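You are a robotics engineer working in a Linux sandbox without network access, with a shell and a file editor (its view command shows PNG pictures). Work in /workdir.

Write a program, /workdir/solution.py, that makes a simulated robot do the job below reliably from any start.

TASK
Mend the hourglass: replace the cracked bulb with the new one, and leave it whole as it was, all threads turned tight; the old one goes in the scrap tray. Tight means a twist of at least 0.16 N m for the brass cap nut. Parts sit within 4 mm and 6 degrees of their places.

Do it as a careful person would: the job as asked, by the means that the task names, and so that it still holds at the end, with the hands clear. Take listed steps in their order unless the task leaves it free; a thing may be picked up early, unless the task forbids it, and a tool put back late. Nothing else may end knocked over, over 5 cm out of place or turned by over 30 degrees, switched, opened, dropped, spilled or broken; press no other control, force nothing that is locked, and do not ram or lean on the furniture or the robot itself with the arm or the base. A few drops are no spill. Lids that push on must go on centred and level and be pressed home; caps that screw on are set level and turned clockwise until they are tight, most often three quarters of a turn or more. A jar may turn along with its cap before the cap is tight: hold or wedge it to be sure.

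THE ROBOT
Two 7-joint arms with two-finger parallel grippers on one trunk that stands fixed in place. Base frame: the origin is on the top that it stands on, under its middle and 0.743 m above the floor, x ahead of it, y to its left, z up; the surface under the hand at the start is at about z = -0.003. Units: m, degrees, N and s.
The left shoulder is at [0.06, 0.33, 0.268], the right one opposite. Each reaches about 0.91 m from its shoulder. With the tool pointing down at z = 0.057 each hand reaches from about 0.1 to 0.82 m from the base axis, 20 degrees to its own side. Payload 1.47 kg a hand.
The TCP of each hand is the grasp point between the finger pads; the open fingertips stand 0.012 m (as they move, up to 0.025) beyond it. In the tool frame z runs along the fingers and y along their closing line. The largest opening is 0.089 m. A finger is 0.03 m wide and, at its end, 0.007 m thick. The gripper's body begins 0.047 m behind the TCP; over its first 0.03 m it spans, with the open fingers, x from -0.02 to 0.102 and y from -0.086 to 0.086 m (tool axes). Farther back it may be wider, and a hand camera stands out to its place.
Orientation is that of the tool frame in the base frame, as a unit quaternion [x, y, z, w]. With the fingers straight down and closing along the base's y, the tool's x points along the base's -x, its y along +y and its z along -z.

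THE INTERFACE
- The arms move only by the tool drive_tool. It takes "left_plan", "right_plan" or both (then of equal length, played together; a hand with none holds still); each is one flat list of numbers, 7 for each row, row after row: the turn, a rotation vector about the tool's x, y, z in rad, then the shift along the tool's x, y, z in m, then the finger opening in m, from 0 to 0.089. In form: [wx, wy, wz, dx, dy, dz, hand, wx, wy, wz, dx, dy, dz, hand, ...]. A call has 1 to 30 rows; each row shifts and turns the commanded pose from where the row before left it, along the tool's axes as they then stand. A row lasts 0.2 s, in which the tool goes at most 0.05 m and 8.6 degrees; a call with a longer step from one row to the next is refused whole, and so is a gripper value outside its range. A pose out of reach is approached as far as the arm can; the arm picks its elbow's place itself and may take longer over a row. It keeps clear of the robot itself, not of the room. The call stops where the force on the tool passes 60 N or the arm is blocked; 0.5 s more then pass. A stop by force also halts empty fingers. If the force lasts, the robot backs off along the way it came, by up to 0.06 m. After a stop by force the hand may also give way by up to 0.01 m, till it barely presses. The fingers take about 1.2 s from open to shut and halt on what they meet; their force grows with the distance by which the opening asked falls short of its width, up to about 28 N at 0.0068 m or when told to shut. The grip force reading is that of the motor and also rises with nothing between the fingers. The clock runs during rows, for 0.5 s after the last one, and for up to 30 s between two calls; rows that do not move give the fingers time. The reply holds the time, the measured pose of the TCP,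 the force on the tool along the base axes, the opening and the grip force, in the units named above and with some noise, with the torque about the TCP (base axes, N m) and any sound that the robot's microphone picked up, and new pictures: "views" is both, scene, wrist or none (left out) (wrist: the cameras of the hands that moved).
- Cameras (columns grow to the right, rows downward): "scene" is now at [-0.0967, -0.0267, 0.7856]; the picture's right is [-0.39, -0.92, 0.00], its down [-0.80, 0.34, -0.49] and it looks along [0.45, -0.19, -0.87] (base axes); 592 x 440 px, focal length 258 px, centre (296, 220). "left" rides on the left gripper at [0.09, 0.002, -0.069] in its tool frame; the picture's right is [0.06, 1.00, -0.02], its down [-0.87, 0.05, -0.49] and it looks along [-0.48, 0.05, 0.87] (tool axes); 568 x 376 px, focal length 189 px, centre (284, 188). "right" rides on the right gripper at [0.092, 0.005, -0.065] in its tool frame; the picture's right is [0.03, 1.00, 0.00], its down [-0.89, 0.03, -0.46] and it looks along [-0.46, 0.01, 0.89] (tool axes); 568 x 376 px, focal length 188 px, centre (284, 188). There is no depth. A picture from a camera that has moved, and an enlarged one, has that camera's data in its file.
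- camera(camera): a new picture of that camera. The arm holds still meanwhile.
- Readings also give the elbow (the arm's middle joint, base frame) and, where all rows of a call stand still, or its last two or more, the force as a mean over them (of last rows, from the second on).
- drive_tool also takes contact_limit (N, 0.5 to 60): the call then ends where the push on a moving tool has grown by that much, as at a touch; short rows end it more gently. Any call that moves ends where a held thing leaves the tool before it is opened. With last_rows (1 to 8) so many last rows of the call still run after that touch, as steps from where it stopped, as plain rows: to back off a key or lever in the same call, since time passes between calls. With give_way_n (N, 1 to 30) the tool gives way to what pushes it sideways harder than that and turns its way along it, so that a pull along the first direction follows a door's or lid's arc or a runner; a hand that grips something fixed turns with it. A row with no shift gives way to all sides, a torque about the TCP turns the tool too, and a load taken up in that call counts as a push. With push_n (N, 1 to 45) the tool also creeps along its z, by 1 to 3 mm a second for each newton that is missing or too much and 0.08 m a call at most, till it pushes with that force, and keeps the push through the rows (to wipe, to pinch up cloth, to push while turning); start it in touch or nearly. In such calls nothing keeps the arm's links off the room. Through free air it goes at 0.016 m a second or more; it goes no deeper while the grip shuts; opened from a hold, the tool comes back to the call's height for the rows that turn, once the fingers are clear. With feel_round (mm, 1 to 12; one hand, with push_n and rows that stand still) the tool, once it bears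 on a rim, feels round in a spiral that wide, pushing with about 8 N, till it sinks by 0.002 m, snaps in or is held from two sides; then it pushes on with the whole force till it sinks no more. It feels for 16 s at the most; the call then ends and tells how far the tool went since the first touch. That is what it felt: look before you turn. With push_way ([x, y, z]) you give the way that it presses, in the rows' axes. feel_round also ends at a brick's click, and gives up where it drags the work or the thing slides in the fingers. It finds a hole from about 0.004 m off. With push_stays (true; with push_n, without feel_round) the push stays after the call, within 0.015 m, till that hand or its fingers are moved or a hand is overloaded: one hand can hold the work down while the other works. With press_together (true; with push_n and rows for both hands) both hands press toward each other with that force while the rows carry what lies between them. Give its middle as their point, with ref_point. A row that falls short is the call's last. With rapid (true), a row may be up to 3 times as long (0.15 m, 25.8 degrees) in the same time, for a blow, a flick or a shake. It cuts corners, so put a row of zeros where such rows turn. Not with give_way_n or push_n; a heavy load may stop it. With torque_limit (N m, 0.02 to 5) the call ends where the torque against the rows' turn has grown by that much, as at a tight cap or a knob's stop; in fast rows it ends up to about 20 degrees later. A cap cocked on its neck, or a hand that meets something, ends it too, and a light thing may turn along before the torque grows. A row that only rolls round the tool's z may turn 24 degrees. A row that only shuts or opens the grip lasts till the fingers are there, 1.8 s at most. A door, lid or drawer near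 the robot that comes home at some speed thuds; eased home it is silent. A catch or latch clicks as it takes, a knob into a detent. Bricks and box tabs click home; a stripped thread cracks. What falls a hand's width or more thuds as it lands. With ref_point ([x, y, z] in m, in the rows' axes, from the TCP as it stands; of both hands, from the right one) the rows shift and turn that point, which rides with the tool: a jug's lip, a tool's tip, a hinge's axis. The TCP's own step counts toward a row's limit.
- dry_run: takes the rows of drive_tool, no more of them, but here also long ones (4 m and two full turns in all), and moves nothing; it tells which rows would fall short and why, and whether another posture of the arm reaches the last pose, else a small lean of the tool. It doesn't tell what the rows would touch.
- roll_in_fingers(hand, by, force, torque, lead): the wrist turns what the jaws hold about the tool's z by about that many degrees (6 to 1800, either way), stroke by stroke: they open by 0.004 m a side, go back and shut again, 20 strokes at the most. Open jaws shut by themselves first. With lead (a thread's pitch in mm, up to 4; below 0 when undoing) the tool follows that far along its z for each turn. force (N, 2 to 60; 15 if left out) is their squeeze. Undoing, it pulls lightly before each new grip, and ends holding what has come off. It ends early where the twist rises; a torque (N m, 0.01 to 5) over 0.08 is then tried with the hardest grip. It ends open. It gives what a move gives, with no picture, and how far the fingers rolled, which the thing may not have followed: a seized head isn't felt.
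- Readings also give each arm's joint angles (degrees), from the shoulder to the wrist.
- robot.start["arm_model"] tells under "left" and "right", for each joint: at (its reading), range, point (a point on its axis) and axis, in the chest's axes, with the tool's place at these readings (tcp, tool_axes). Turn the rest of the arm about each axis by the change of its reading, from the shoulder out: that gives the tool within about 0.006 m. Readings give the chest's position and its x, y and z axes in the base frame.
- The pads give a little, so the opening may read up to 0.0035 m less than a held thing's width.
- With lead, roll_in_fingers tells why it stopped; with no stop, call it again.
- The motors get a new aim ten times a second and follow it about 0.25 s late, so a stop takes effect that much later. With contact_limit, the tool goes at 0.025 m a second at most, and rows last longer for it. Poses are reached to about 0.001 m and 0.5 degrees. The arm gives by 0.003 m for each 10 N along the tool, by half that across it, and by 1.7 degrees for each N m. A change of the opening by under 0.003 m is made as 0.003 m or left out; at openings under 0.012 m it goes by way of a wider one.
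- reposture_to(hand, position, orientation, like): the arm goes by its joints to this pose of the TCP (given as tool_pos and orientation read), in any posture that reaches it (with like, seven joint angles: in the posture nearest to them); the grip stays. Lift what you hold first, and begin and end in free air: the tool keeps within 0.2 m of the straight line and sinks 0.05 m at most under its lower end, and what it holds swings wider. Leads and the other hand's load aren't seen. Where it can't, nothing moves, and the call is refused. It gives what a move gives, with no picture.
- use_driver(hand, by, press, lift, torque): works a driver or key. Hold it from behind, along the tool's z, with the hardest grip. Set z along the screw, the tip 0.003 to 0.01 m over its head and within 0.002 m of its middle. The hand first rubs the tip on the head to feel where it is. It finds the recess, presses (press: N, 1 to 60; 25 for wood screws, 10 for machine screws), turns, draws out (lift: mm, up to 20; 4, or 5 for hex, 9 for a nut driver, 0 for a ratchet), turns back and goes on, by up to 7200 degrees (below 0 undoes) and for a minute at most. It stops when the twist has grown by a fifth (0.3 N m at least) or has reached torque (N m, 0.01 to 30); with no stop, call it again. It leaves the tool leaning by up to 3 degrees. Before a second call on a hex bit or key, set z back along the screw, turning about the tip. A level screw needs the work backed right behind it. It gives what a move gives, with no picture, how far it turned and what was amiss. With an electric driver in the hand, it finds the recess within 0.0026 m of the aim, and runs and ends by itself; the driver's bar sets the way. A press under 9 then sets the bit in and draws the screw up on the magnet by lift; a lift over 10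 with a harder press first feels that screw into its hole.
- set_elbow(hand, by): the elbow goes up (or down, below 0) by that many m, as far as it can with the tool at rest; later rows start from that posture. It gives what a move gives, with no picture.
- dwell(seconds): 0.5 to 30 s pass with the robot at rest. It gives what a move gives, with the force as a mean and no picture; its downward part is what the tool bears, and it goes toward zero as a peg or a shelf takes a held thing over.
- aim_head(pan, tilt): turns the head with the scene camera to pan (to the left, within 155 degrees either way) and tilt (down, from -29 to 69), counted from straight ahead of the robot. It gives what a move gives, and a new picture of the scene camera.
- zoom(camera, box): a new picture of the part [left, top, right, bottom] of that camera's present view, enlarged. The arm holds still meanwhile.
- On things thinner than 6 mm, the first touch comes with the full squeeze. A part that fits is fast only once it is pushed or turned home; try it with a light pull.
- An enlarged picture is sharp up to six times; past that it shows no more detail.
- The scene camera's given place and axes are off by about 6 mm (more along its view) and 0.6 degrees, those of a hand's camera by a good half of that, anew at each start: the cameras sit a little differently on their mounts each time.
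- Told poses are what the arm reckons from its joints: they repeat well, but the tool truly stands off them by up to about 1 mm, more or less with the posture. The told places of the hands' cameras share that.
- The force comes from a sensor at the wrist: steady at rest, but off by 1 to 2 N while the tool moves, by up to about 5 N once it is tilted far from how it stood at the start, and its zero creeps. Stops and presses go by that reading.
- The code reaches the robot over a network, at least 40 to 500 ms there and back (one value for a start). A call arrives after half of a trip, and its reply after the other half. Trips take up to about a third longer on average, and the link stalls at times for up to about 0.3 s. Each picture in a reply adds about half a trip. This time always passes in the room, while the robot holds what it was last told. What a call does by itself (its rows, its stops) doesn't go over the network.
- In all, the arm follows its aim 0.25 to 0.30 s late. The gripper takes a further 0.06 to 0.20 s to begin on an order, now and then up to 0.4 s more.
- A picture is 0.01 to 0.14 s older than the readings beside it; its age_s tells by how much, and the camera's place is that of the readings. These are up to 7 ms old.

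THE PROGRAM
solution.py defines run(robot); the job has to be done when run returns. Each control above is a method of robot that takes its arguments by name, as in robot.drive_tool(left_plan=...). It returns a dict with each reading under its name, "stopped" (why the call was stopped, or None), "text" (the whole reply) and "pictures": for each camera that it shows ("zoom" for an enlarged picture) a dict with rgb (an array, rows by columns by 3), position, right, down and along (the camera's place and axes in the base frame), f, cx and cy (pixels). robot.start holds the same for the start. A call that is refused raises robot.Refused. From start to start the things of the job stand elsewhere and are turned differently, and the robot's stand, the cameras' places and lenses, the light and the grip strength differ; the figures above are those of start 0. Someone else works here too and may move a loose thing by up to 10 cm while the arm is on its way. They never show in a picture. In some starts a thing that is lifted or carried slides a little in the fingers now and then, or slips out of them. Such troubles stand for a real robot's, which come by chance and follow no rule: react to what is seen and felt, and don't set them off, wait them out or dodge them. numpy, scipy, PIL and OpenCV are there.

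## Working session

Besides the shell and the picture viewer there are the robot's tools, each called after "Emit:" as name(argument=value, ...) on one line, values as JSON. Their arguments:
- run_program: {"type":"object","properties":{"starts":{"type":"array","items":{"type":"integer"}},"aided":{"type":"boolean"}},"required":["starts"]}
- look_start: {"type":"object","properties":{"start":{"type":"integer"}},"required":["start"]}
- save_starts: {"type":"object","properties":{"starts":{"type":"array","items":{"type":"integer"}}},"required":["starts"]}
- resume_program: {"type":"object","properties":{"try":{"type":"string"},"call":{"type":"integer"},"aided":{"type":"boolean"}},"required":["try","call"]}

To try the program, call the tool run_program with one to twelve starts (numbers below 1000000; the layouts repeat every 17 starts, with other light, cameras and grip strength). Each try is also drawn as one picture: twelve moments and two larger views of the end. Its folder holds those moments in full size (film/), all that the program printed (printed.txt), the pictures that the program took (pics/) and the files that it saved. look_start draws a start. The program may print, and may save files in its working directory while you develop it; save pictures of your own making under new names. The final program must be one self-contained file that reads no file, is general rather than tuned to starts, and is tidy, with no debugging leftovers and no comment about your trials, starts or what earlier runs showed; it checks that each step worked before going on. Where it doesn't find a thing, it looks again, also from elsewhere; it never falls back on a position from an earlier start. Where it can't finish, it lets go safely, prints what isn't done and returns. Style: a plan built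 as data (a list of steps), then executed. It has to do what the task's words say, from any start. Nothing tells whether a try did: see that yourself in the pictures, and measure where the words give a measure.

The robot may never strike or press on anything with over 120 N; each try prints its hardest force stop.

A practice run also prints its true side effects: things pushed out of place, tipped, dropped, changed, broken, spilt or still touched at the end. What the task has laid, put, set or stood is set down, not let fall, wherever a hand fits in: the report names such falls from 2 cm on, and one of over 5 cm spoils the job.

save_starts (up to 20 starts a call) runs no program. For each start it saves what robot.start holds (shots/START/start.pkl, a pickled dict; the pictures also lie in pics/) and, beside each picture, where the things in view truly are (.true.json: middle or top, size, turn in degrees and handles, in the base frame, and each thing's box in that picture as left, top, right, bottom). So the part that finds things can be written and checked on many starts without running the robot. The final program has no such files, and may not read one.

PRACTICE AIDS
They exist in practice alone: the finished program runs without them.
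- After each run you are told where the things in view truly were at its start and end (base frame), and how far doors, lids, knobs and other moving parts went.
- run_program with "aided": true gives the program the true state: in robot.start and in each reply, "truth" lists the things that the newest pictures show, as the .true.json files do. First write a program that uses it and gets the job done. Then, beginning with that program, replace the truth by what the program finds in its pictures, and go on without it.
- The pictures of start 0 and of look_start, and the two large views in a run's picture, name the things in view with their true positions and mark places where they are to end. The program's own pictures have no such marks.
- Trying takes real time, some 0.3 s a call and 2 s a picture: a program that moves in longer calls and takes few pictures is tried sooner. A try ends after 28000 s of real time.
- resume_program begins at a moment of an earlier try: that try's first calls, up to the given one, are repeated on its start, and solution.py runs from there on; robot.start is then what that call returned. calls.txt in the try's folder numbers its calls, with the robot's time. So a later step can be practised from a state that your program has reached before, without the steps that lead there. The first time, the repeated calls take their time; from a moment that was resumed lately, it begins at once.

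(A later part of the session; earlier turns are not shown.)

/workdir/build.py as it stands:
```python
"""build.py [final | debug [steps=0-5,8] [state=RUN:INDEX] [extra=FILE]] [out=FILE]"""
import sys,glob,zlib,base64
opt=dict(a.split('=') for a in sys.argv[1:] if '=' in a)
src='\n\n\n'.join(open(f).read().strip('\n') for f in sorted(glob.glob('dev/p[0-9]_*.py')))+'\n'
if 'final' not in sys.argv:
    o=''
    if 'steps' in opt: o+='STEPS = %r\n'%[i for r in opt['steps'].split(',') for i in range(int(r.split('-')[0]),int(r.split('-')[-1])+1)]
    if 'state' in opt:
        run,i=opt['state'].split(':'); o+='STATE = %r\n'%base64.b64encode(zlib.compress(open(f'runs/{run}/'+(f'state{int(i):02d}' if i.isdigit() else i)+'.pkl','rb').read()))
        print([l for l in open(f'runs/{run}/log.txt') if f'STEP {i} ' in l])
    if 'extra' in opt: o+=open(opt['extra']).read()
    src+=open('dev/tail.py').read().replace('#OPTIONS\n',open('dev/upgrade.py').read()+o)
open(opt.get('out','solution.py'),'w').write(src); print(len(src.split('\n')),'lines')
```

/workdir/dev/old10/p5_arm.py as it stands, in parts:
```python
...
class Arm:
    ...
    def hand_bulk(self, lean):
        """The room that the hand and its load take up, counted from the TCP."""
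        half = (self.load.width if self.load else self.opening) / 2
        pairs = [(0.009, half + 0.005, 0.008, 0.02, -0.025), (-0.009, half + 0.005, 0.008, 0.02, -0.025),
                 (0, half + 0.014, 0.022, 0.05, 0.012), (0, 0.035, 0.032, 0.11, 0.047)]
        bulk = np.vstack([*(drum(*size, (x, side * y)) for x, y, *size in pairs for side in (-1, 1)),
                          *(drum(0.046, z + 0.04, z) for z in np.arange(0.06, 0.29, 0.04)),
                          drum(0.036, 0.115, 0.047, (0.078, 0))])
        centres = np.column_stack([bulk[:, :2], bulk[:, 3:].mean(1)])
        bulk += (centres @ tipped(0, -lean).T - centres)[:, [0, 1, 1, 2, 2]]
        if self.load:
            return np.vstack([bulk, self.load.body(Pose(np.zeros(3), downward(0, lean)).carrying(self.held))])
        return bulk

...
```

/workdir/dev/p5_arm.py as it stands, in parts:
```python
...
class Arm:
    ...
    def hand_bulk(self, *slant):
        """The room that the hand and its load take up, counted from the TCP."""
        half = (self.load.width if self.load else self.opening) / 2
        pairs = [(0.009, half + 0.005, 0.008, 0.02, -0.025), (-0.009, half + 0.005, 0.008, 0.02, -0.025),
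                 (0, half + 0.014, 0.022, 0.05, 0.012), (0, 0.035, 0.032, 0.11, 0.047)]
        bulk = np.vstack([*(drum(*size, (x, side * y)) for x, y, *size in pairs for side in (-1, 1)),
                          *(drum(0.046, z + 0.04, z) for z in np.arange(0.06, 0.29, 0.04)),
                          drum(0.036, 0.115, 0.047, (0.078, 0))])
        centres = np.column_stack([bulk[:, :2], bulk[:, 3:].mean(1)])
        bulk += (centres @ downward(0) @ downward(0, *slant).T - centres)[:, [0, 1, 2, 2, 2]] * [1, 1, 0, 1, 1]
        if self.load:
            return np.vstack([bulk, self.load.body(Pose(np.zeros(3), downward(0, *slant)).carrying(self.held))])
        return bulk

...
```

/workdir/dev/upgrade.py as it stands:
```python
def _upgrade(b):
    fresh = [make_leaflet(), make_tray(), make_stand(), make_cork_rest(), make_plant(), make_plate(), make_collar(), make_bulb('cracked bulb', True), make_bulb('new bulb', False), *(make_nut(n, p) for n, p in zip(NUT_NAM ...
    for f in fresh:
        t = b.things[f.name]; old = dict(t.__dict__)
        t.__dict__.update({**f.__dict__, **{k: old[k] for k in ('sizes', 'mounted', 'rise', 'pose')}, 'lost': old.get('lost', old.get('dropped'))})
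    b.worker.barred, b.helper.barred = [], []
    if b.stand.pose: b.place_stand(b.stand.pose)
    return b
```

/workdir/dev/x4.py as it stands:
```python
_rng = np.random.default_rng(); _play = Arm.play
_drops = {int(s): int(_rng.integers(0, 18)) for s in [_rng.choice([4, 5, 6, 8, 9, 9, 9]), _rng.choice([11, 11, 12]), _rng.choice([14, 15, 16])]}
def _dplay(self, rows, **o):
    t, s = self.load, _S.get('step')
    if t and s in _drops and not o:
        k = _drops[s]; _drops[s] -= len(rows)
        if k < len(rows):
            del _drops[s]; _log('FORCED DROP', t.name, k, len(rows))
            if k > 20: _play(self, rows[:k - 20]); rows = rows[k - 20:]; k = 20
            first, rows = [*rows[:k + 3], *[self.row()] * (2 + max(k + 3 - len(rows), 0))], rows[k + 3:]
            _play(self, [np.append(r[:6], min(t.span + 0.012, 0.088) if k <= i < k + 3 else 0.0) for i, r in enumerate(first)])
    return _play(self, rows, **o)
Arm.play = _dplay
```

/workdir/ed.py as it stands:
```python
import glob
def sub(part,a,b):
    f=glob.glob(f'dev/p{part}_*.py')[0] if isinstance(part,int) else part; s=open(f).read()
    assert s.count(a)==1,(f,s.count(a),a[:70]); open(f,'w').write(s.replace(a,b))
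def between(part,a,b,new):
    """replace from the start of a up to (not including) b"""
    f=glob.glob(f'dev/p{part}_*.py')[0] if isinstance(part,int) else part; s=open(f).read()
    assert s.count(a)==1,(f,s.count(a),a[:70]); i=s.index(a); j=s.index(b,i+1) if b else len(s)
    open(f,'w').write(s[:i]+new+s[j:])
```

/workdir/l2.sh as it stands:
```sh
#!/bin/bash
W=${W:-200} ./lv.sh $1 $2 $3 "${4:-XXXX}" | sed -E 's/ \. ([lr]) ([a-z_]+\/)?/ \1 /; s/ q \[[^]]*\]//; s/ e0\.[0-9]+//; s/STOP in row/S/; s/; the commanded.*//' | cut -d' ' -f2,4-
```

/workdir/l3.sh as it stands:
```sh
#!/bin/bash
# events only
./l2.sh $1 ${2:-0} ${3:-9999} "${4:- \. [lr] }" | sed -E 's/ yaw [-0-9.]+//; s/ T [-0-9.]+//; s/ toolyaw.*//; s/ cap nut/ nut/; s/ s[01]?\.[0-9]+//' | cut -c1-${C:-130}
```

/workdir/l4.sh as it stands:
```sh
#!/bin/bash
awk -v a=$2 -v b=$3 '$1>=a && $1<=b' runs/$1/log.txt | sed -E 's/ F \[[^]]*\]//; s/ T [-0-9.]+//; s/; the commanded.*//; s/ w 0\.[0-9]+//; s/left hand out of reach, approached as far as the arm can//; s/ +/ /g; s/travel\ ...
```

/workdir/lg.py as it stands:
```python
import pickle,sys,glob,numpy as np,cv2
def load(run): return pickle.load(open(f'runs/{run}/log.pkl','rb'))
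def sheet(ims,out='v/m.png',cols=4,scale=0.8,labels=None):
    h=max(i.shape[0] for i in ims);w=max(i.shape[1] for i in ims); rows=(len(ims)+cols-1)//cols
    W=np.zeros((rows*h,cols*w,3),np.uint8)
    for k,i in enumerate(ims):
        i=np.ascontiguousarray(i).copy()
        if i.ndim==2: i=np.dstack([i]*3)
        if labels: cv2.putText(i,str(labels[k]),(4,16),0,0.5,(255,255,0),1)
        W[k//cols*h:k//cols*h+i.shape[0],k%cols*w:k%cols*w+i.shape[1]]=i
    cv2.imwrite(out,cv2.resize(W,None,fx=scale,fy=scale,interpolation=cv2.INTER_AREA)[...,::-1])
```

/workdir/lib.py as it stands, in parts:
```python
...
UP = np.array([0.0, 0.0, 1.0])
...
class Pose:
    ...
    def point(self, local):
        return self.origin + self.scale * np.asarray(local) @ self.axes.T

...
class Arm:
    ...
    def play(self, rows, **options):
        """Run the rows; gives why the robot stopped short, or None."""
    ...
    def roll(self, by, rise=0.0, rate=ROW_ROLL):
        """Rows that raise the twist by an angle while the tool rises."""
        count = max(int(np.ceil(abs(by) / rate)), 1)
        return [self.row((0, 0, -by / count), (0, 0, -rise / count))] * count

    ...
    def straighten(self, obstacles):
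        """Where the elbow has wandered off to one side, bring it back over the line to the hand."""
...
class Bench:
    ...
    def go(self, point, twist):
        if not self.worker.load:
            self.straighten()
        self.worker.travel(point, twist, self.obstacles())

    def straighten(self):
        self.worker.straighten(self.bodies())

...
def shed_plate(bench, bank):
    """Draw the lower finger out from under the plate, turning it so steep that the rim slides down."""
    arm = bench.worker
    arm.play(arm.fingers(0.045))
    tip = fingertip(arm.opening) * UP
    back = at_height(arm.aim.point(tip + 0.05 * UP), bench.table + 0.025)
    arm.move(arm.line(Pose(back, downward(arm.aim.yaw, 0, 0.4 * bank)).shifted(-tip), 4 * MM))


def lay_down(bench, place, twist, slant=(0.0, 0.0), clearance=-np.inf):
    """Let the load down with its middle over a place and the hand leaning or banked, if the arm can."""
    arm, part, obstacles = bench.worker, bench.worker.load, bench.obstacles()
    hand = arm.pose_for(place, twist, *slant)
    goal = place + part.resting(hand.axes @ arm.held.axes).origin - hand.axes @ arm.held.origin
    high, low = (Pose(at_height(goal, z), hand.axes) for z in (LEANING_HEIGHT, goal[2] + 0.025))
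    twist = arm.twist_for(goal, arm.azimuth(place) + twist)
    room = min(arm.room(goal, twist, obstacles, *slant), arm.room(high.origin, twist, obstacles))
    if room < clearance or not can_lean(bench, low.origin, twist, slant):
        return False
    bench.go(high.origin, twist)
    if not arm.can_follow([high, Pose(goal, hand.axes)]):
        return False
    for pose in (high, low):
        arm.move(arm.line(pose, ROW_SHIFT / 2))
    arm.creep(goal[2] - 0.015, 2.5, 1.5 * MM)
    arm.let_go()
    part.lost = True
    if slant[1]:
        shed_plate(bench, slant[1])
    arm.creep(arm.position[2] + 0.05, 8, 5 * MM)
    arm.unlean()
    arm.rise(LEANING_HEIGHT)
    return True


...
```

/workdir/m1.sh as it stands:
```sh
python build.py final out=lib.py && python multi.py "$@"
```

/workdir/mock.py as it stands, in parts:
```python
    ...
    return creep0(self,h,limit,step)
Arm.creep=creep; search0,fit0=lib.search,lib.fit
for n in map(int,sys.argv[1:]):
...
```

```bash
cd /workdir && python - <<'E'
from ed import *
sub(5,"[:, [0, 1, 1, 2, 2]]\n","[:, [0, 1, 2, 2, 2]] * [1, 1, 0, 1, 1]\n")
E
python build.py final out=lib.py; grep -n "1, 1, 0, 1, 1" dev/p5_arm.py | awk '{print length($0)}'; python g10.py
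```

```text
2151 lines
115
0 18 18 18 18 18 18 | [ 0.37 -0.57] tw-26 b66 | [ 0.45 -0.5 ] tw26 b-66 0.4s 0.3s
1 -1000 -1000 -16 14 15 13 | [0.48 0.4 ] tw73 b66 | [0.55 0.34] tw-42 b-66 0.6s 0.3s
2 -5 6 0 0 -2 -16 | [0.44 0.54] tw73 b66 | [0.43 0.47] tw26 b-66 0.5s 0.5s
3 18 19 19 19 3 18 | [0.19 0.66] tw44 b66 | [0.28 0.08] tw24 b-66 0.6s 0.6s
4 15 17 10 12 0 1 | [0.16 0.65] tw45 b66 | [0.04 0.66] tw-45 b-66 0.5s 0.3s
5 8 14 13 18 17 19 | [0.49 0.46] tw42 b66 | [0.45 0.47] tw26 b-66 0.5s 0.4s
6 16 18 17 18 16 17 | [0.18 0.65] tw45 b66 | [0.06 0.67] tw-45 b-66 0.4s 0.2s
7 12 12 18 7 11 5 | [0.14 0.68] tw44 b66 | [0.31 0.65] tw26 b-66 0.6s 0.2s
8 18 18 13 18 16 6 | [0.19 0.66] tw44 b66 | [0.26 0.68] tw-10 b-66 0.5s 0.4s
9 16 4 17 15 15 8 | [0.44 0.26] tw10 b66 | [0.43 0.28] tw25 b-66 0.5s 0.4s
10 10 6 -2 13 0 19 | [0.26 0.63] tw74 b66 | [0.36 0.58] tw26 b-66 0.4s 0.3s
11 18 18 18 13 -4 18 | [0.32 0.62] tw73 b66 | [0.28 0.59] tw24 b-66 0.4s 0.3s
12 19 18 18 18 19 19 | [0.22 0.65] tw73 b66 | [0.39 0.1 ] tw26 b-66 0.5s 0.4s
13 12 16 8 16 3 16 | [0.39 0.44] tw74 b66 | [0.39 0.45] tw-97 b-66 0.4s 0.2s
14 15 15 14 16 15 14 | [ 0.34 -0.  ] tw-27 b66 | [ 0.31 -0.09] tw-8 b-66 0.4s 0.5s
15 17 17 17 19 17 17 | [ 0.4 -0.1] tw7 b66 | [ 0.35 -0.08] tw67 b-66 0.4s 0.3s
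16 -15 -8 -9 7 -1000 -1000 | [0.39 0.44] tw97 b66 | [0.41 0.44] tw-44 b-66 0.6s 0.2s
0.1568627450980392
```

```bash
cd /workdir && ./m1.sh 015_start0:drop200:r 015_start5:drop238:r 015_start15:drop202:r; for s in 0 5 15; do grep -c . runs/015_start$s/calls.txt; done; sed -n '199,202p' runs/015_start0/calls.txt | cut -c1-100
```

```text
2151 lines
2301 lines
015_start0 call 200 417.4
015_start5 call 238 473.4
015_start15 call 202 408.7
283
312
283
199 417.4 s drive_tool
200 417.6 s camera
201 420.3 s drive_tool
202 420.5 s zoom
```

Emit:
resume_program(try="015_start0", call=200, aided=true)

```text
start 0: the program ran to its end; ended at 517 s after 48 calls; force stops 0; side effects: hg nut2 was dropped, not set down; picture: runs/039_start0/film.png
truly, at the start (base frame, m): hourglass stand middle [0.311, -0.408, 0.088], turned -111.0 degrees; new bulb middle [0.336, -0.179, 0.066], turned 14.0 degrees; walnut top plate middle [0.311, -0.408, 0.176], turned -111.0 degrees; brass cap nut middle [0.361, -0.427, 0.18], turned -111.0 degrees; brass cap nut middle [0.303, -0.355, 0.18], turned -111.0 degrees; brass cap nut middle [0.27, -0.441, 0.18], turned -111.0 degrees; cracked bulb middle [0.311, -0.408, 0.087], turned -111.0 degrees; scrap top [0.243, 0.127, 0.001], turned -71.0 degrees; cork rest middle [0.252, -0.048, 0.005], turned -81.0 degrees; leaflet middle [0.573, -0.045, 0.124], turned -68.0 degrees; scrap tray middle [0.243, 0.127, 0.013], turned -71.0 degrees
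truly, at the end (base frame, m): hourglass stand middle [0.31, -0.408, 0.088], turned -110.0 degrees; new bulb middle [0.336, -0.179, 0.066], turned 14.0 degrees; cork collar middle [0.31, -0.408, 0.154], turned -110.0 degrees; walnut top plate middle [0.275, -0.548, 0.013], turned 72.0 degrees; brass cap nut middle [0.418, -0.544, 0.007], turned -178.0 degrees; brass cap nut middle [0.478, -0.459, 0.005], turned 26.0 degrees; brass cap nut middle [0.481, -0.397, 0.005], turned 35.0 degrees; cracked bulb middle [0.31, -0.408, 0.087], turned -110.0 degrees; scrap top [0.243, 0.127, 0.001], turned -71.0 degrees; drilled log middle [0.221, 0.803, 0.03], turned -84.0 degrees; aloe plant middle [0.697, -0.51, 0.145], turned -84.0 degrees
The hourglass is mended.
```

```bash
cd /workdir && cut -c1-190 runs/039_start0/log.txt | sed -E 's/ T [-0-9.]+//; s/ e0\.[0-9]+//'
```

```text
 201  419.1   . r travel/follow/move 3 [ 0.381  -0.4568  0.2983] tw66 F [0.6, 0.5, -0.7] w 0.0879 q [-16, -26, -5, 130, -2, 76, -64]
 203  422.6   . r travel/follow/move 12 [ 0.3309 -0.6402  0.2974] tw-27 F [1.0, 0.4, -0.6] w 0.0879 q [-38, -13, -10, 119, -2, 74, 28]
 204  422.6 sight top plate 0.46 [ 0.3903 -0.5264  0.0117] t12
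 205  426.5   . r travel/follow/move 9 [ 0.3871 -0.5282  0.2001] tw-88 F [0.8, 0.4, -0.4] w 0.0879 q [-39, -15, 7, 137, 2, 58, 86]
 207  429.8   . r travel/follow/move 11 [ 0.3874 -0.5282  0.2   ] tw88 F [0.7, 0.4, 0.0] w 0.0879 q [-16, -15, -14, 137, -4, 58, -85]
 208  429.8 fit right_way_up stand 0.05 [ 0.3965 -0.5244  0.0181] y-71.9 t0.6 s1.020 moved [0. 0. 0.] err [  86.5 -116.4   21.1] yaw -51.9 tilt 0
 208  429.8 examine top plate True 0.58 [ 0.3964 -0.5244 -0.0024] t1 h-85 err [-0.6 -0.4  0.6] yaw 52.0 tilt 180
 209  434.7   . r travel/follow/move 11 [ 0.3063 -0.5538  0.2702] tw-30 F [0.7, 0.3, -0.5] w 0.0375 q [-46, -28, 3, 137, 2, 72, 28]
 210  436.9   . r retrieve/gather/move 7 [ 0.3058 -0.5537  0.2701] tw-30 F [-0.3, -0.3, 2.5] w 0.0375 q [-39, -41, -29, 154, 37, 59, -9]
 211  443.6   . r retrieve/gather/creep 30 [ 0.3042 -0.5542  0.1228] tw-30 F [0.1, -0.4, 2.4] w 0.0375 q [-25, -20, -44, 161, 57, 45, -41]
 212  447.0   . r retrieve/gather/creep 13 [ 0.3038 -0.554   0.0593] tw-30 F [0.0, -0.5, 2.4] w 0.0375 q [-18, 1, -50, 158, 77, 53, -63]
 213  447.9   . r scoop/settle/move 1 [ 0.3058 -0.554   0.0592] tw-30 F [-0.3, -0.2, 2.5] w 0.0375 q [-18, 1, -50, 158, 78, 53, -63]
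 214  448.9   . r scoop/settle/move 1 [ 0.3057 -0.554   0.0592] tw-30 F [-0.1, -0.3, 2.4] w 0.0375 q [-18, 1, -50, 158, 78, 53, -63]
 215  449.9   . r scoop/settle/move 1 [ 0.3068 -0.554   0.0602] tw-30 F [-0.2, -0.3, 2.4] w 0.0375 q [-18, 1, -50, 158, 78, 52, -62]
 216  452.6   . r retrieve/gather/scoop 9 [ 0.3325 -0.5456  0.0376] tw-34 F [-0.2, -0.5, 2.4] w 0.0375 q [-16, 10, -46, 156, 88, 56, -67]
 217  455.0   . r retrieve/gather/scoop 8 [ 0.3479 -0.5403  0.0612] tw-36 F [-0.1, -0.4, 2.4] w 0.0375 q [-13, 2, -45, 156, 85, 50, -61]
 218  456.7   . r again/retrieve/gather 2 [ 0.3479 -0.5408  0.0613] tw-36 F [0.1, -0.4, 2.4] w 0.0144 q [-13, 2, -45, 156, 85, 50, -61]
 219  456.7 inhand grip top plate err [-18.7 -15.7 -10.8] yaw 47.0 tilt 161 toolyaw -72
 220  460.0   . r gather/lift/creep 11 [ 0.3472 -0.541   0.0917] tw-36 F [-0.4, -0.4, 1.3] w 0.0129 q [-14, -8, -44, 158, 76, 44, -52]
 221  462.6   . r gather/unlean/move 9 [ 0.3459 -0.5411  0.271 ] tw-36 F [-0.1, -0.2, 1.0] w 0.0129 q [-32, -39, -26, 154, 40, 53, -6]
 222  465.5   . r gather/unlean/move 7 [ 0.3468 -0.5408  0.2702] tw-36 F [0.7, 0.4, -2.1] w 0.0123 q [-41, -24, 4, 133, 2, 70, 34]
 223  468.8   . r travel/follow/move 11 [ 0.369  -0.6003  0.2706] tw-74 F [0.4, 0.3, -2.0] w 0.0123 q [-47, -13, 6, 123, 2, 70, 72]
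 224  468.8   dry every row is in reach
 225  471.6   . r stand_up/lay_down/move 9 [ 0.37   -0.6007  0.2711] tw-74 F [0.9, -1.2, -1.2] w 0.0123 q [-39, 46, 8, 56, -16, 143, 79]
 226  474.3   . r stand_up/lay_down/move 10 [ 0.3689 -0.5997  0.0851] tw-73 F [1.2, -1.6, -1.3] w 0.0123 q [-40, 57, 8, 69, -15, 121, 84]
 227  477.7   . r stand_up/lay_down/creep 27 [ 0.3686 -0.5996  0.0678] tw-73 F [1.1, -1.1, -1.3] w 0.0123 q [-39, 59, 8, 68, -15, 120, 84] STOP in row 13 (right hand): the forc
 228  479.2   . r stand_up/lay_down/creep 15 [ 0.3689 -0.5997  0.0657] tw-73 F [0.9, -1.5, -1.0] w 0.0123 q [-39, 60, 8, 67, -15, 121, 84] STOP in row 4 (right hand): the force
 229  480.4   . r stand_up/lay_down/creep 14 [ 0.3687 -0.5998  0.0658] tw-73 F [0.8, -1.4, -1.4] w 0.0123 q [-39, 59, 8, 68, -15, 120, 84] STOP in row 2 (right hand): the force
 230  480.4 inhand laid top plate err [  7.  -13.4  10. ] yaw -40.0 tilt 24 toolyaw -114
 231  482.0   . r lay_down/_lg/let_go 2 [ 0.3688 -0.6     0.0665] tw-73 F [0.9, -1.5, -0.6] w 0.0252 q [-39, 59, 8, 68, -15, 120, 84]
 232  483.8   . r stand_up/lay_down/shed_plate 2 [ 0.3687 -0.6     0.066 ] tw-73 F [1.1, -1.4, -1.0] w 0.0453 q [-39, 59, 8, 68, -15, 120, 84]
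 233  487.7   . r lay_down/shed_plate/move 16 [ 0.3162 -0.5764  0.0432] tw-70 F [0.9, -0.4, -0.4] w 0.0453 q [-50, 16, 10, 129, -11, 61, 82]
 234  490.9   . r stand_up/lay_down/creep 12 [ 0.3395 -0.5861  0.0942] tw-72 F [0.3, -0.4, -1.1] w 0.0453 q [-49, 14, 10, 122, -9, 70, 81]
 235  493.6   . r lay_down/unlean/move 10 [ 0.4188 -0.6227  0.271 ] tw-75 F [1.0, -0.3, -1.0] w 0.0453 q [-47, 20, 13, 83, -9, 103, 81]
 236  496.0   . r lay_down/unlean/move 4 [ 0.4191 -0.6229  0.2707] tw-75 F [0.9, 0.1, -0.7] w 0.0453 q [-51, -3, 12, 113, 1, 70, 74]
 237  499.2   . r travel/follow/move 8 [ 0.2309 -0.6506  0.2979] tw-73 F [0.6, 0.1, -0.7] w 0.0885 q [-63, -23, 0, 128, 0, 75, 72]
 239  503.4   . r travel/follow/move 12 [ 0.4143 -0.6003  0.2981] tw23 F [0.8, 0.6, -0.8] w 0.0885 q [-42, -6, 4, 112, 1, 74, -23]
 240  503.4 sight top plate 0.69 [ 0.2789 -0.548  -0.0027] t0
 241  507.7   . r travel/follow/move 11 [ 0.2782 -0.5483  0.1655] tw88 F [0.8, 0.3, -0.7] w 0.0885 q [-37, -28, -8, 154, -4, 54, -85]
 243  511.2   . r travel/follow/move 12 [ 0.2779 -0.5483  0.1657] tw-96 F [0.8, 0.4, -1.0] w 0.0885 q [-74, -31, 28, 154, 18, 56, 81]
 244  511.2 fit right_way_up stand 0.60 [ 0.275  -0.5471 -0.0031] y0.8 t0.6 s1.020 moved [0. 0. 0.] err [ -35.  -139.1   -0.1] yaw 20.8 tilt 0
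 245  513.4   . r travel/follow/move 3 [ 0.2739 -0.5484  0.1648] tw-88 F [0.9, 0.1, -0.6] w 0.0885 q [-72, -31, 26, 154, 16, 56, 74]
 247  516.9   . r travel/follow/move 12 [ 0.2741 -0.548   0.1657] tw88 F [0.5, 0.3, -1.0] w 0.0885 q [-36, -29, -9, 154, -5, 54, -84]
 248  516.9 fit match top plate 0.65 [ 0.2748 -0.5476 -0.0029] y42.2 t0.0 s1.020 moved [ 0.1  0.2 -0.2] err [-0.2  0.4  0.1] yaw 0.2 tilt 0
 248  516.9 examine top plate True 0.66 [ 0.2748 -0.5476 -0.0027] t1 h-102 err [-0.2  0.4  0.3] yaw -42.0 tilt 0
 248  516.9 END real 538
```

View /workdir/runs/039_start0/film.png

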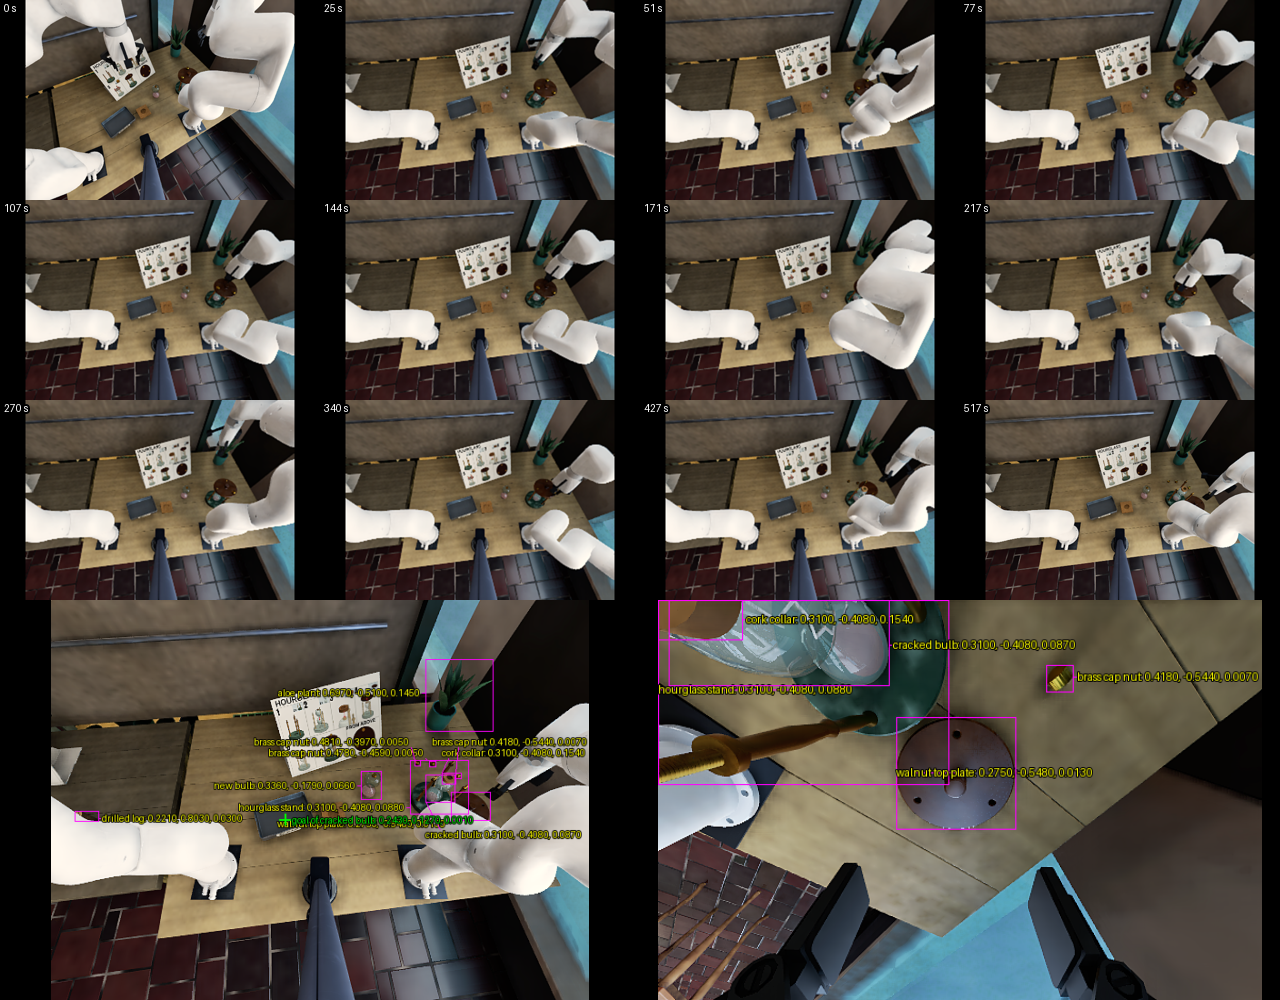

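```bash
cd /workdir && python - <<'E'
from ed import *
sub(7,"arm.aim.point(tip + 0.05 * UP)","arm.aim.point(tip - 0.035 * UP)")
E
./m1.sh 015_start0:drop200:r 015_start5:drop238:r 015_start15:drop202:r
```

```text
2151 lines
2301 lines
015_start0 call 200 417.4
015_start5 call 238 473.4
015_start15 call 202 408.7
```

Emit:
resume_program(try="015_start5", call=238, aided=true)

```text
start 5: the program ran to its end; ended at 590 s after 59 calls; force stops 0; side effects: hg nut0 was dropped, not set down; picture: runs/040_start5/film.png
truly, at the start (base frame, m): hourglass stand middle [0.227, -0.201, 0.083], turned -92.0 degrees; new bulb middle [0.264, -0.041, 0.062], turned -114.0 degrees; walnut top plate middle [0.227, -0.201, 0.17], turned -92.0 degrees; brass cap nut middle [0.279, -0.202, 0.174], turned -92.0 degrees; brass cap nut middle [0.202, -0.155, 0.174], turned -92.0 degrees; brass cap nut middle [0.199, -0.245, 0.174], turned -92.0 degrees; cracked bulb middle [0.227, -0.201, 0.082], turned -92.0 degrees; scrap top [0.314, 0.29, -0.003], turned -109.0 degrees; leaflet middle [0.6, 0.013, 0.125], turned -93.0 degrees; cork rest middle [0.319, 0.092, 0.001], turned -102.0 degrees
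truly, at the end (base frame, m): hourglass stand middle [0.266, -0.191, 0.083], turned -91.0 degrees; new bulb middle [0.264, -0.041, 0.062], turned -114.0 degrees; cork collar middle [0.266, -0.191, 0.148], turned -91.0 degrees; walnut top plate middle [0.113, -0.105, 0.009], turned -115.0 degrees; brass cap nut middle [0.361, -0.108, 0.002], turned -154.0 degrees; brass cap nut middle [0.473, -0.077, 0.003], turned -102.0 degrees; brass cap nut middle [0.411, -0.05, 0.003], turned 159.0 degrees; cracked bulb middle [0.266, -0.191, 0.082], turned -91.0 degrees; scrap top [0.314, 0.29, -0.003], turned -109.0 degrees; aloe plant middle [0.599, -0.476, 0.141], turned -97.0 degrees; scrap tray middle [0.314, 0.29, 0.009], turned -109.0 degrees
T247 the hand does not get at the top plate
T257 the hand does not get at the top plate
T267 the hand does not get at the top plate
T276 the hand does not get at the top plate
T285 the hand does not get at the top plate
T295 the hand does not get at the top plate
Could not retrieve, because the hand does not get at the top plate.
Not done: retrieve.
```

Emit:
resume_program(try="015_start15", call=202, aided=true)

```text
start 15: the program ran to its end; ended at 527 s after 50 calls; force stops 0; side effects: none; picture: runs/041_start15/film.png
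truly, at the start (base frame, m): hourglass stand middle [0.213, -0.026, 0.09], turned -77.0 degrees; new bulb middle [0.145, 0.095, 0.067], turned -67.0 degrees; walnut top plate middle [0.213, -0.026, 0.182], turned -77.0 degrees; brass cap nut middle [0.267, -0.014, 0.186], turned -77.0 degrees; brass cap nut middle [0.176, 0.015, 0.186], turned -77.0 degrees; brass cap nut middle [0.197, -0.079, 0.186], turned -77.0 degrees; cracked bulb middle [0.213, -0.026, 0.089], turned -77.0 degrees; scrap top [0.249, 0.442, -0.001], turned -88.0 degrees; leaflet middle [0.528, 0.279, 0.129], turned -95.0 degrees; cork rest middle [0.238, 0.256, 0.004], turned -75.0 degrees; scrap tray middle [0.249, 0.442, 0.012], turned -88.0 degrees
truly, at the end (base frame, m): hourglass stand middle [0.212, -0.025, 0.09], turned -77.0 degrees; new bulb middle [0.145, 0.095, 0.067], turned -67.0 degrees; cork collar middle [0.212, -0.025, 0.158], turned -77.0 degrees; walnut top plate middle [0.088, 0.637, 0.012], turned 158.0 degrees; brass cap nut middle [0.303, -0.219, 0.005], turned -143.0 degrees; brass cap nut middle [0.429, -0.124, 0.004], turned 19.0 degrees; brass cap nut middle [0.278, -0.173, 0.004], turned 174.0 degrees; cracked bulb middle [0.212, -0.025, 0.089], turned -77.0 degrees; scrap top [0.249, 0.442, -0.001], turned -88.0 degrees; scrap tray middle [0.249, 0.442, 0.012], turned -88.0 degrees; cork rest middle [0.238, 0.256, 0.004], turned -75.0 degrees
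The hourglass is mended.
```

```bash
cd /workdir; cut -c1-170 runs/041_start15/log.txt | sed -E 's/ T [-0-9.]+//; s/ e0\.[0-9]+//' | grep -v "travel/follow\|settle" | head -40; ./l3.sh 040_start5 | head -8; ls runs/041_start15/pics | tail -12
```

```text
 206  414.7 sight top plate 0.62 [ 0.4258 -0.0728  0.01  ] t12
 207  418.2   . l straighten/straighten/reposture 0 [ 0.3193 -0.1437  0.2944] tw-59 F [0.7, -0.4, -0.3] w 0.0876 q [59, 12, 3, 91, -1, 77, -58]
 211  424.1 fit right_way_up stand 0.09 [ 0.4233 -0.0733  0.016 ] y54.8 t0.4 s1.066 moved [0. 0. 0.] err [211.3 -48.3  21. ] yaw 41.8 tilt 0
 211  424.1 examine top plate True 0.60 [ 0.4234 -0.0734 -0.0053] t0 h55 err [-0.6 -0.4 -0.3] yaw -55.0 tilt 180
 213  431.6   . l retrieve/gather/move 7 [ 0.3548 -0.142   0.2702] tw13 F [0.3, -0.2, -2.3] w 0.0384 q [91, 35, -22, 74, -32, 96, 27]
 214  438.3   . l retrieve/gather/creep 30 [ 0.3545 -0.142   0.12  ] tw13 F [0.4, 0.3, -1.9] w 0.0384 q [88, 43, -19, 84, -30, 81, 38]
 215  441.6   . l retrieve/gather/creep 13 [ 0.3544 -0.1426  0.0564] tw13 F [0.6, -0.1, -2.2] w 0.0384 q [89, 50, -20, 84, -29, 76, 41]
 217  445.1   . l retrieve/gather/scoop 9 [ 0.3736 -0.1219  0.0347] tw10 F [0.5, -0.4, -2.0] w 0.0384 q [87, 50, -20, 88, -30, 71, 42]
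 218  447.4   . l retrieve/gather/scoop 8 [ 0.385  -0.1109  0.0586] tw8 F [0.6, -0.6, -2.2] w 0.0384 q [86, 46, -21, 91, -31, 71, 40]
 219  449.1   . l again/retrieve/gather 2 [ 0.3853 -0.1112  0.0593] tw8 F [1.2, 0.1, 0.4] w 0.0185 q [87, 46, -22, 90, -32, 72, 41]
 220  449.1 inhand grip top plate err [-10.6  -8.4  -8.6] yaw -54.0 tilt 159 toolyaw -45
 221  452.2   . l gather/lift/creep 10 [ 0.3851 -0.1108  0.0891] tw8 F [1.0, 0.5, -0.7] w 0.0137 q [87, 43, -22, 91, -32, 74, 39]
 222  454.9   . l gather/unlean/move 10 [ 0.3856 -0.1106  0.2689] tw8 F [0.7, -0.2, -3.8] w 0.0127 q [88, 30, -22, 82, -34, 92, 27]
 223  457.1   . l gather/unlean/move 7 [ 0.3855 -0.1115  0.2691] tw8 F [1.0, -0.3, -1.5] w 0.0127 q [68, 15, -17, 92, 5, 74, 5]
 228  480.7   dry every row is in reach
 229  483.5   . l stand_up/lay_down/move 9 [0.0391 0.68   0.2705] tw-45 F [-1.0, -1.1, -1.9] w 0.0127 q [8, -70, -89, 99, -7, 112, -12]
 230  486.3   . l stand_up/lay_down/move 10 [0.0387 0.6801 0.0854] tw-45 F [-0.8, -1.3, -1.3] w 0.0127 q [10, -80, -105, 103, -23, 100, -23]
 231  490.4   . l stand_up/lay_down/creep 27 [0.0381 0.6807 0.0625] tw-45 F [-0.9, -1.3, -1.9] w 0.0127 q [12, -82, -107, 102, -25, 100, -25] STOP in row 17 
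 232  491.8   . l stand_up/lay_down/creep 12 [0.0378 0.6806 0.0611] tw-45 F [-0.8, -1.2, -1.3] w 0.0127 q [12, -82, -107, 102, -25, 100, -25] STOP in row 3 (
 233  491.8 inhand laid top plate err [-3.2  0.6  9. ] yaw -9.0 tilt 23 toolyaw 48
 234  493.7   . l lay_down/_lg/let_go 2 [0.0377 0.6807 0.0611] tw-45 F [-0.9, -0.8, -1.1] w 0.0256 q [12, -82, -107, 102, -25, 100, -25]
 235  495.2   . l stand_up/lay_down/shed_plate 2 [0.0378 0.6807 0.061 ] tw-45 F [-0.8, -1.2, -1.3] w 0.0449 q [12, -82, -107, 102, -25, 100, -25]
 236  497.6   . l lay_down/shed_plate/move 8 [0.0224 0.6947 0.0406] tw-48 F [0.1, -0.7, -0.2] w 0.0449 q [1, -67, -99, 127, -49, 75, -16]
 237  500.7   . l stand_up/lay_down/creep 12 [0.0034 0.7103 0.091 ] tw-50 F [0.0, -0.5, -0.2] w 0.0449 q [0, -65, -93, 122, -44, 82, -18]
 238  503.7   . l lay_down/unlean/move 11 [-0.0621  0.7692  0.2705] tw-57 F [-0.1, -0.5, -0.3] w 0.0449 q [11, -55, -86, 88, -32, 107, -26]
 239  505.2   . l lay_down/unlean/move 4 [-0.0619  0.7692  0.2702] tw-57 F [0.6, 0.0, 0.4] w 0.0449 q [-6, -50, -72, 111, -48, 89, -20]
 240  508.0   . l straighten/straighten/reposture 0 [-0.0624  0.7704  0.2696] tw-57 F [0.7, -0.3, 0.3] w 0.0449 q [-102, -4, -4, 114, 0, 70, -57]
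 244  514.0 sight top plate 0.79 [ 0.0887  0.6411 -0.0051] t0
 248  520.9 fit right_way_up stand 0.41 [ 0.0877  0.6365 -0.0055] y0.2 t0.0 s1.066 moved [0. 0. 0.] err [-124.3  661.5   -0.5] yaw -12.8 tilt 0
 252  526.5 fit match top plate 0.62 [ 0.088   0.6365 -0.0054] y7.9 t0.0 s1.066 moved [ 0.  -0.  -0.3] err [-0.  -0.5 -0.4] yaw -0.1 tilt 0
 252  526.5 examine top plate True 0.66 [ 0.088   0.6365 -0.0051] t0 h-103 err [-0.  -0.5 -0.1] yaw -8.0 tilt 0
 252  526.5 END real 612
242 sight top plate .32 [ .1351 -.0868 .0073] t12
247 fit right_way_up stand .04 [ .1147 -.1048 .0106] y0.1 t2.4 moved [. . .] err [-151.3 86.2 17.6] tilt 0
247 examine top plate True .56 [ .1146 -.1048 -.0099] t178 h-170 err [ 1.6 .2 -2.9] tilt 180
247 TROUBLE the hand does not get at the top plate
252 sight top plate .64 [ .1179 -.1047 .0073] t12
257 fit right_way_up stand .04 [ .113 -.1052 .0129] y-161.5 t0.1 moved [. . .] err [-153. 85.8 19.9] tilt 0
257 examine top plate True .69 [ .1129 -.1051 -.0072] t0 h85 err [-.1 -.1 -.2] tilt 180
257 TROUBLE the hand does not get at the top plate
287_left.json
287_left.png
289_left.json
289_left.png
291_zoom.json
291_zoom.png
293_zoom.json
293_zoom.png
295_zoom.json
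295_zoom.png
298_zoom.json
298_zoom.png
```

View /workdir/runs/041_start15/film.png

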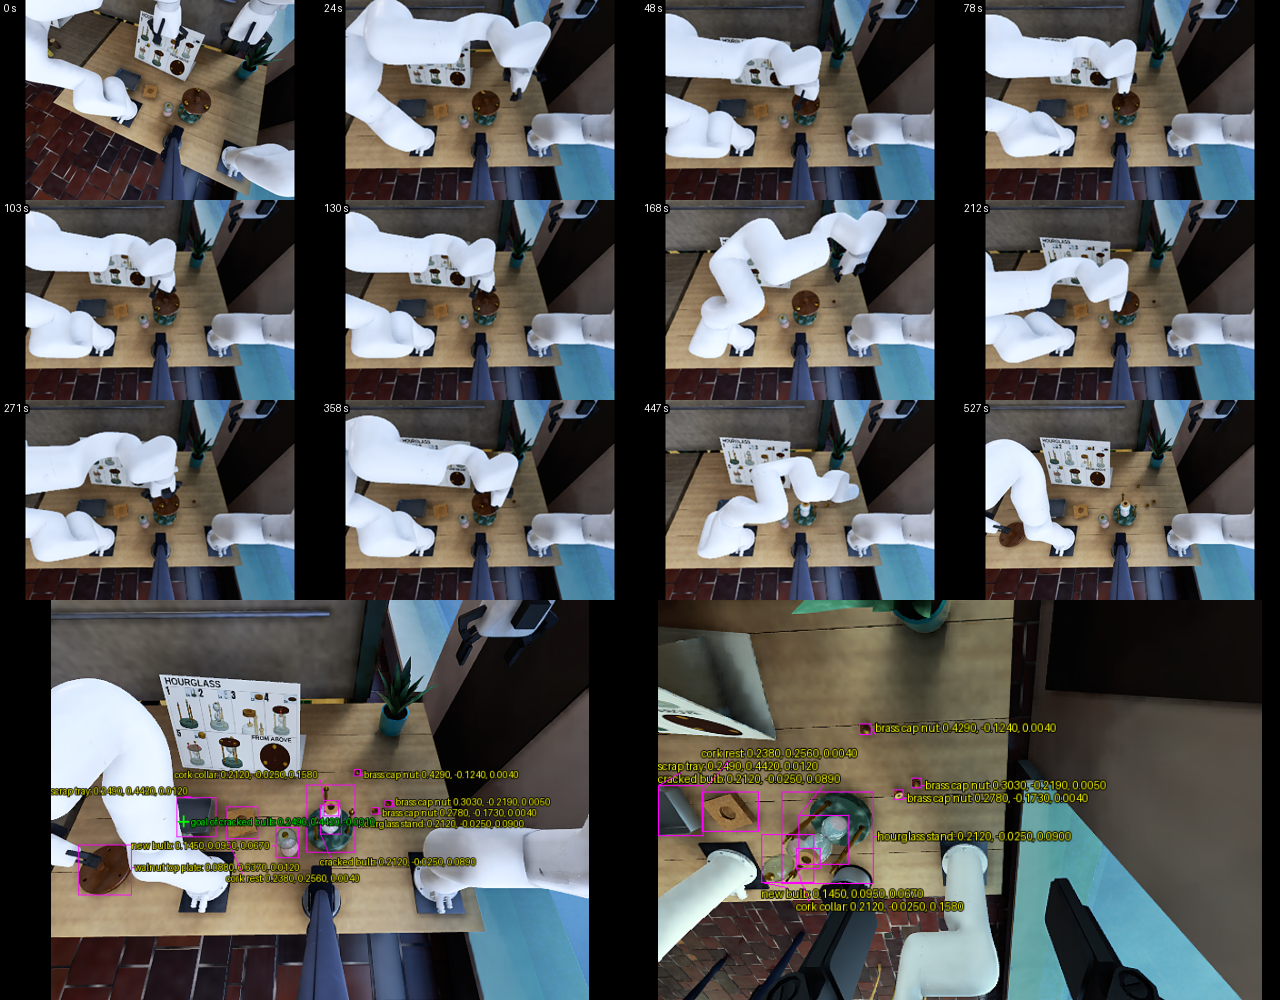

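```bash
cd /workdir && python - <<'E'
from ed import *
sub(7,"""    bench.go(high.origin, twist)
    if not arm.can_follow""","""    bench.go(high.origin, twist)
    bench.straighten()
    if not arm.can_follow""")
sub('mock.py',"Arm.creep=creep;","""def tq(arm,by):
    arm.play(arm.roll(by)); TQ[0]=TQ[0]+.04 if by else 0; return TQ[0]
TQ=[0]; lib.torque_after=tq
Arm.creep=creep;""")
sub('dev/x4.py',"[_rng.choice([4, 5, 6, 8, 9, 9, 9]), _rng.choice([11, 11, 12]), _rng.choice([14, 15, 16])]","[_rng.choice([11, 12, 13, 13]), 15, 17]")
E
python build.py final out=lib.py; nproc; for g in "17 18 19 20" "22 23 24 25" "26 27 28 29" "30 31 32 33"; do (OMP_NUM_THREADS=1 timeout 560 python mock.py $g > "/tmp/mock_${g// /_}.txt" 2>&1 &); done; sleep 5; while pgrep -f mock.py >/dev/null; do sleep 5; done; cat /tmp/mock_*_*_*_*.txt | cut -c1-330
```

```text
2152 lines
2
0 views 3 walls [-0.8   0.96] err [3, 2, 7, 3] 12s right [  0. -50.] shift [0. 0.] [304, 304, 304] 45,-50:d17,r58 46,-43:d16,r30 40,-56:d18,r48 44,-30:d16,r44 33,-60:d19,r56 hold 0 [ 54.  72.  -0.  47.  57.  64. -17.] 1s [304, 304, 304] t945 calls 508 pics 142
1 views 3 walls [-0.8  1. ] err [2, 1, 4, 2] 13s left [ 60. -85.] shift [0.03 0.01] [304, 304, 304] 39,9:d30,r31 21,2:d22,r21 42,17:d40,r27 48,27:d50,r52 18,-4:d16,r33 hold 0 [-14.   6.   2. 157.  42.  62. 105.] 1s [128, 304, 120] t1066 calls 574 pics 161
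   no IK [ 0.431 -0.282  0.43 ]
2 views 3 walls [-0.8  1. ] err [5, 5, 8, 1] 12s left [ 60. -85.] shift [0. 0.] [304, 304, 304] 42,16:d29,r26 43,25:d38,r32 24,3:d16,r21 47,37:d50,r57 41,2:d16,r21 hold 0 [ -1.  10.   2. 151.  64.  56. -67.] 1s [304, 304, 120] t999 calls 528 pics 147
3 views 3 walls [-0.56  1.  ] err [12, 16, 16, 7] 12s left [ 60. -60.] shift [0. 0.] [304, 304, 304] 33,7:d20,r38 33,14:d27,r47 36,22:d35,r30 17,-7:d16,r42 36,29:d42,r21 hold 0 [ -1.  15.   2. 142.  60.  58. 116.] 1s [304, 304, 112] t1003 calls 528 pics 147
5 views 3 walls [-0.72  1.  ] err [4, 4, 6, 4] 11s left [ 60. -85.] shift [0.04 0.01] [304, 304, 304] 36,-1:d20,r24 19,9:d28,r48 39,-9:d16,r22 49,36:d59,r62 42,4:d28,r21 hold 0 [-16.   7.   2. 154.  46.  61. 108.] 1s [176, 304, 104] t1068 calls 572 pics 161
6 views 3 walls [-0.52  0.94] err [9, 5, 8, 1] 13s left [0. 0.] shift [ 0.03 -0.02] [304, 304, 304] 24,-7:d17,r56 32,-6:d19,r49 28,-13:d24,r35 42,-9:d29,r57 21,-13:d22,r28 hold 0 [ 40.  18.   3. 138.  71.  53. 120.] 1s [304, 304, 136] t1013 calls 554 pics 156
7 views 5 walls [-0.5  0.9] err [8, 1, 23, 2] 35s left [0. 0.] shift [0. 0.] [304, 304, 304] 38,-10:d17,r59 30,-11:d16,r35 22,-13:d18,r49 48,-7:d23,r38 34,-17:d23,r34 hold 0 [ 27.  25.   2. 127.  57.  61. 122.] 1s [304, 304, 104] t980 calls 533 pics 150
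   no IK [0.098 0.126 0.113]
   no IK [0.098 0.126 0.113]
   no IK [0.098 0.126 0.134]
8 views 5 walls [-0.5   0.92] err [5, 5, 5, 15] 20s left [0. 0.] shift [ 0.04 -0.01] [304, 304, 304] 27,-19:d16,r50 27,12:d18,r61 37,-3:d18,r70 36,-13:d18,r48 33,7:d18,r51 hold 0 [ 22.   7.   2. 155.  52.  59. 109.] 0s [96, 304, 304] t1050 calls 572 pics 161
9 views 3 walls [-0.76  1.  ] err [11, 3, 8, 1] 12s left [ 60. -85.] shift [-0.01  0.13] [304, 304, 304] 22,4:d16,r22 37,7:d27,r33 40,14:d34,r32 45,25:d45,r52 35,37:d51,r40 hold 0 [ 14.   8.   2. 153.  40.  63. -74.] 1s [104, 304, 80] t1098 calls 597 pics 167
10 views 3 walls [-0.5   0.82] err [7, 6, 5, 4] 13s left [0. 0.] shift [0. 0.] [304, 304, 304] 21,-1:d16,r27 17,-9:d15,r37 33,2:d16,r13 37,57:d71,r63 22,55:d69,r31 hold 0 [ -3.  13.   2. 146.  60.  58. 115.] 1s [304, 304, 112] t1026 calls 531 pics 147
11 views 3 walls [-0.6  1. ] err [10, 2, 5, 7] 12s left [  0. -25.] shift [0. 0.] [304, 304, 304] 21,7:d19,r47 29,-21:d17,r59 19,-12:d17,r58 34,57:d61,r64 24,-16:d16,r28 hold 0 [  9.  19.   3. 138.  66.  55. 120.] 1s [304, 304, 120] t991 calls 524 pics 147
12 views 3 walls [-0.58  0.88] err [5, 3, 5, 6] 14s left [ 60. -60.] shift [0. 0.] [304, 304, 304] 29,-21:d17,r62 39,-9:d18,r74 34,-16:d17,r46 44,0:d23,r49 21,10:d15,r38 hold 0 [ 21.   2.   2. 163.  64.  56. 109.] 1s [112, 304, 304] t969 calls 523 pics 147
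13 views 3 walls [-0.9  1. ] err [8, 7, 8, 3] 12s left [  60. -110.] shift [0. 0.] [304, 304, 304] 21,2:d18,r21 39,34:d50,r39 33,39:d53,r32 50,37:d56,r71 41,-6:d15,r20 hold 0 [ -4.   6.   2. 156.  48.  61. 107.] 1s [120, 304, 144] t1034 calls 539 pics 151
14 views 5 walls [-0.64  1.  ] err [4, 4, 10, None] 33s left [0. 0.] shift [0. 0.] [304, 304, 304] 40,1:d17,r65 33,-1:d18,r52 22,0:d18,r57 27,-10:d27,r68 39,-5:d23,r23 hold 0 [  72.   19.   -0.  136. -128.   31.   65.] 1s [304, 304, 224] t964 calls 518 pics 145
15 views 5 walls [-0.7  1. ] err [5, 1, 2, 8] 28s left [ 60. -60.] shift [0. 0.] [304, 304, 304] 27,-19:d18,r61 33,-15:d17,r38 39,-10:d19,r47 28,12:d16,r41 47,-9:d26,r45 hold 0 [ 22.   9.   2. 152.  65.  56. -67.] 0s [304, 304, 112] t992 calls 529 pics 149
16 views 3 walls [-1.  1.] err [7, 1, 6, 2] 5s left [  60. -110.] shift [0.04 0.08] [304, 304, 304] 33,34:d54,r39 16,-7:d16,r33 31,42:d61,r49 42,46:d67,r66 27,49:d69,r45 hold 0 [-16.   8.   2. 154.  41.  63. 106.] 0s [136, 304, 112] t1120 calls 582 pics 161
```

```bash
cd /workdir && mkdir -p dev/old11 && cp dev/p?_*.py dev/old11/ && python build.py debug steps=0-17 extra=dev/x4.py
```

```text
2303 lines
```

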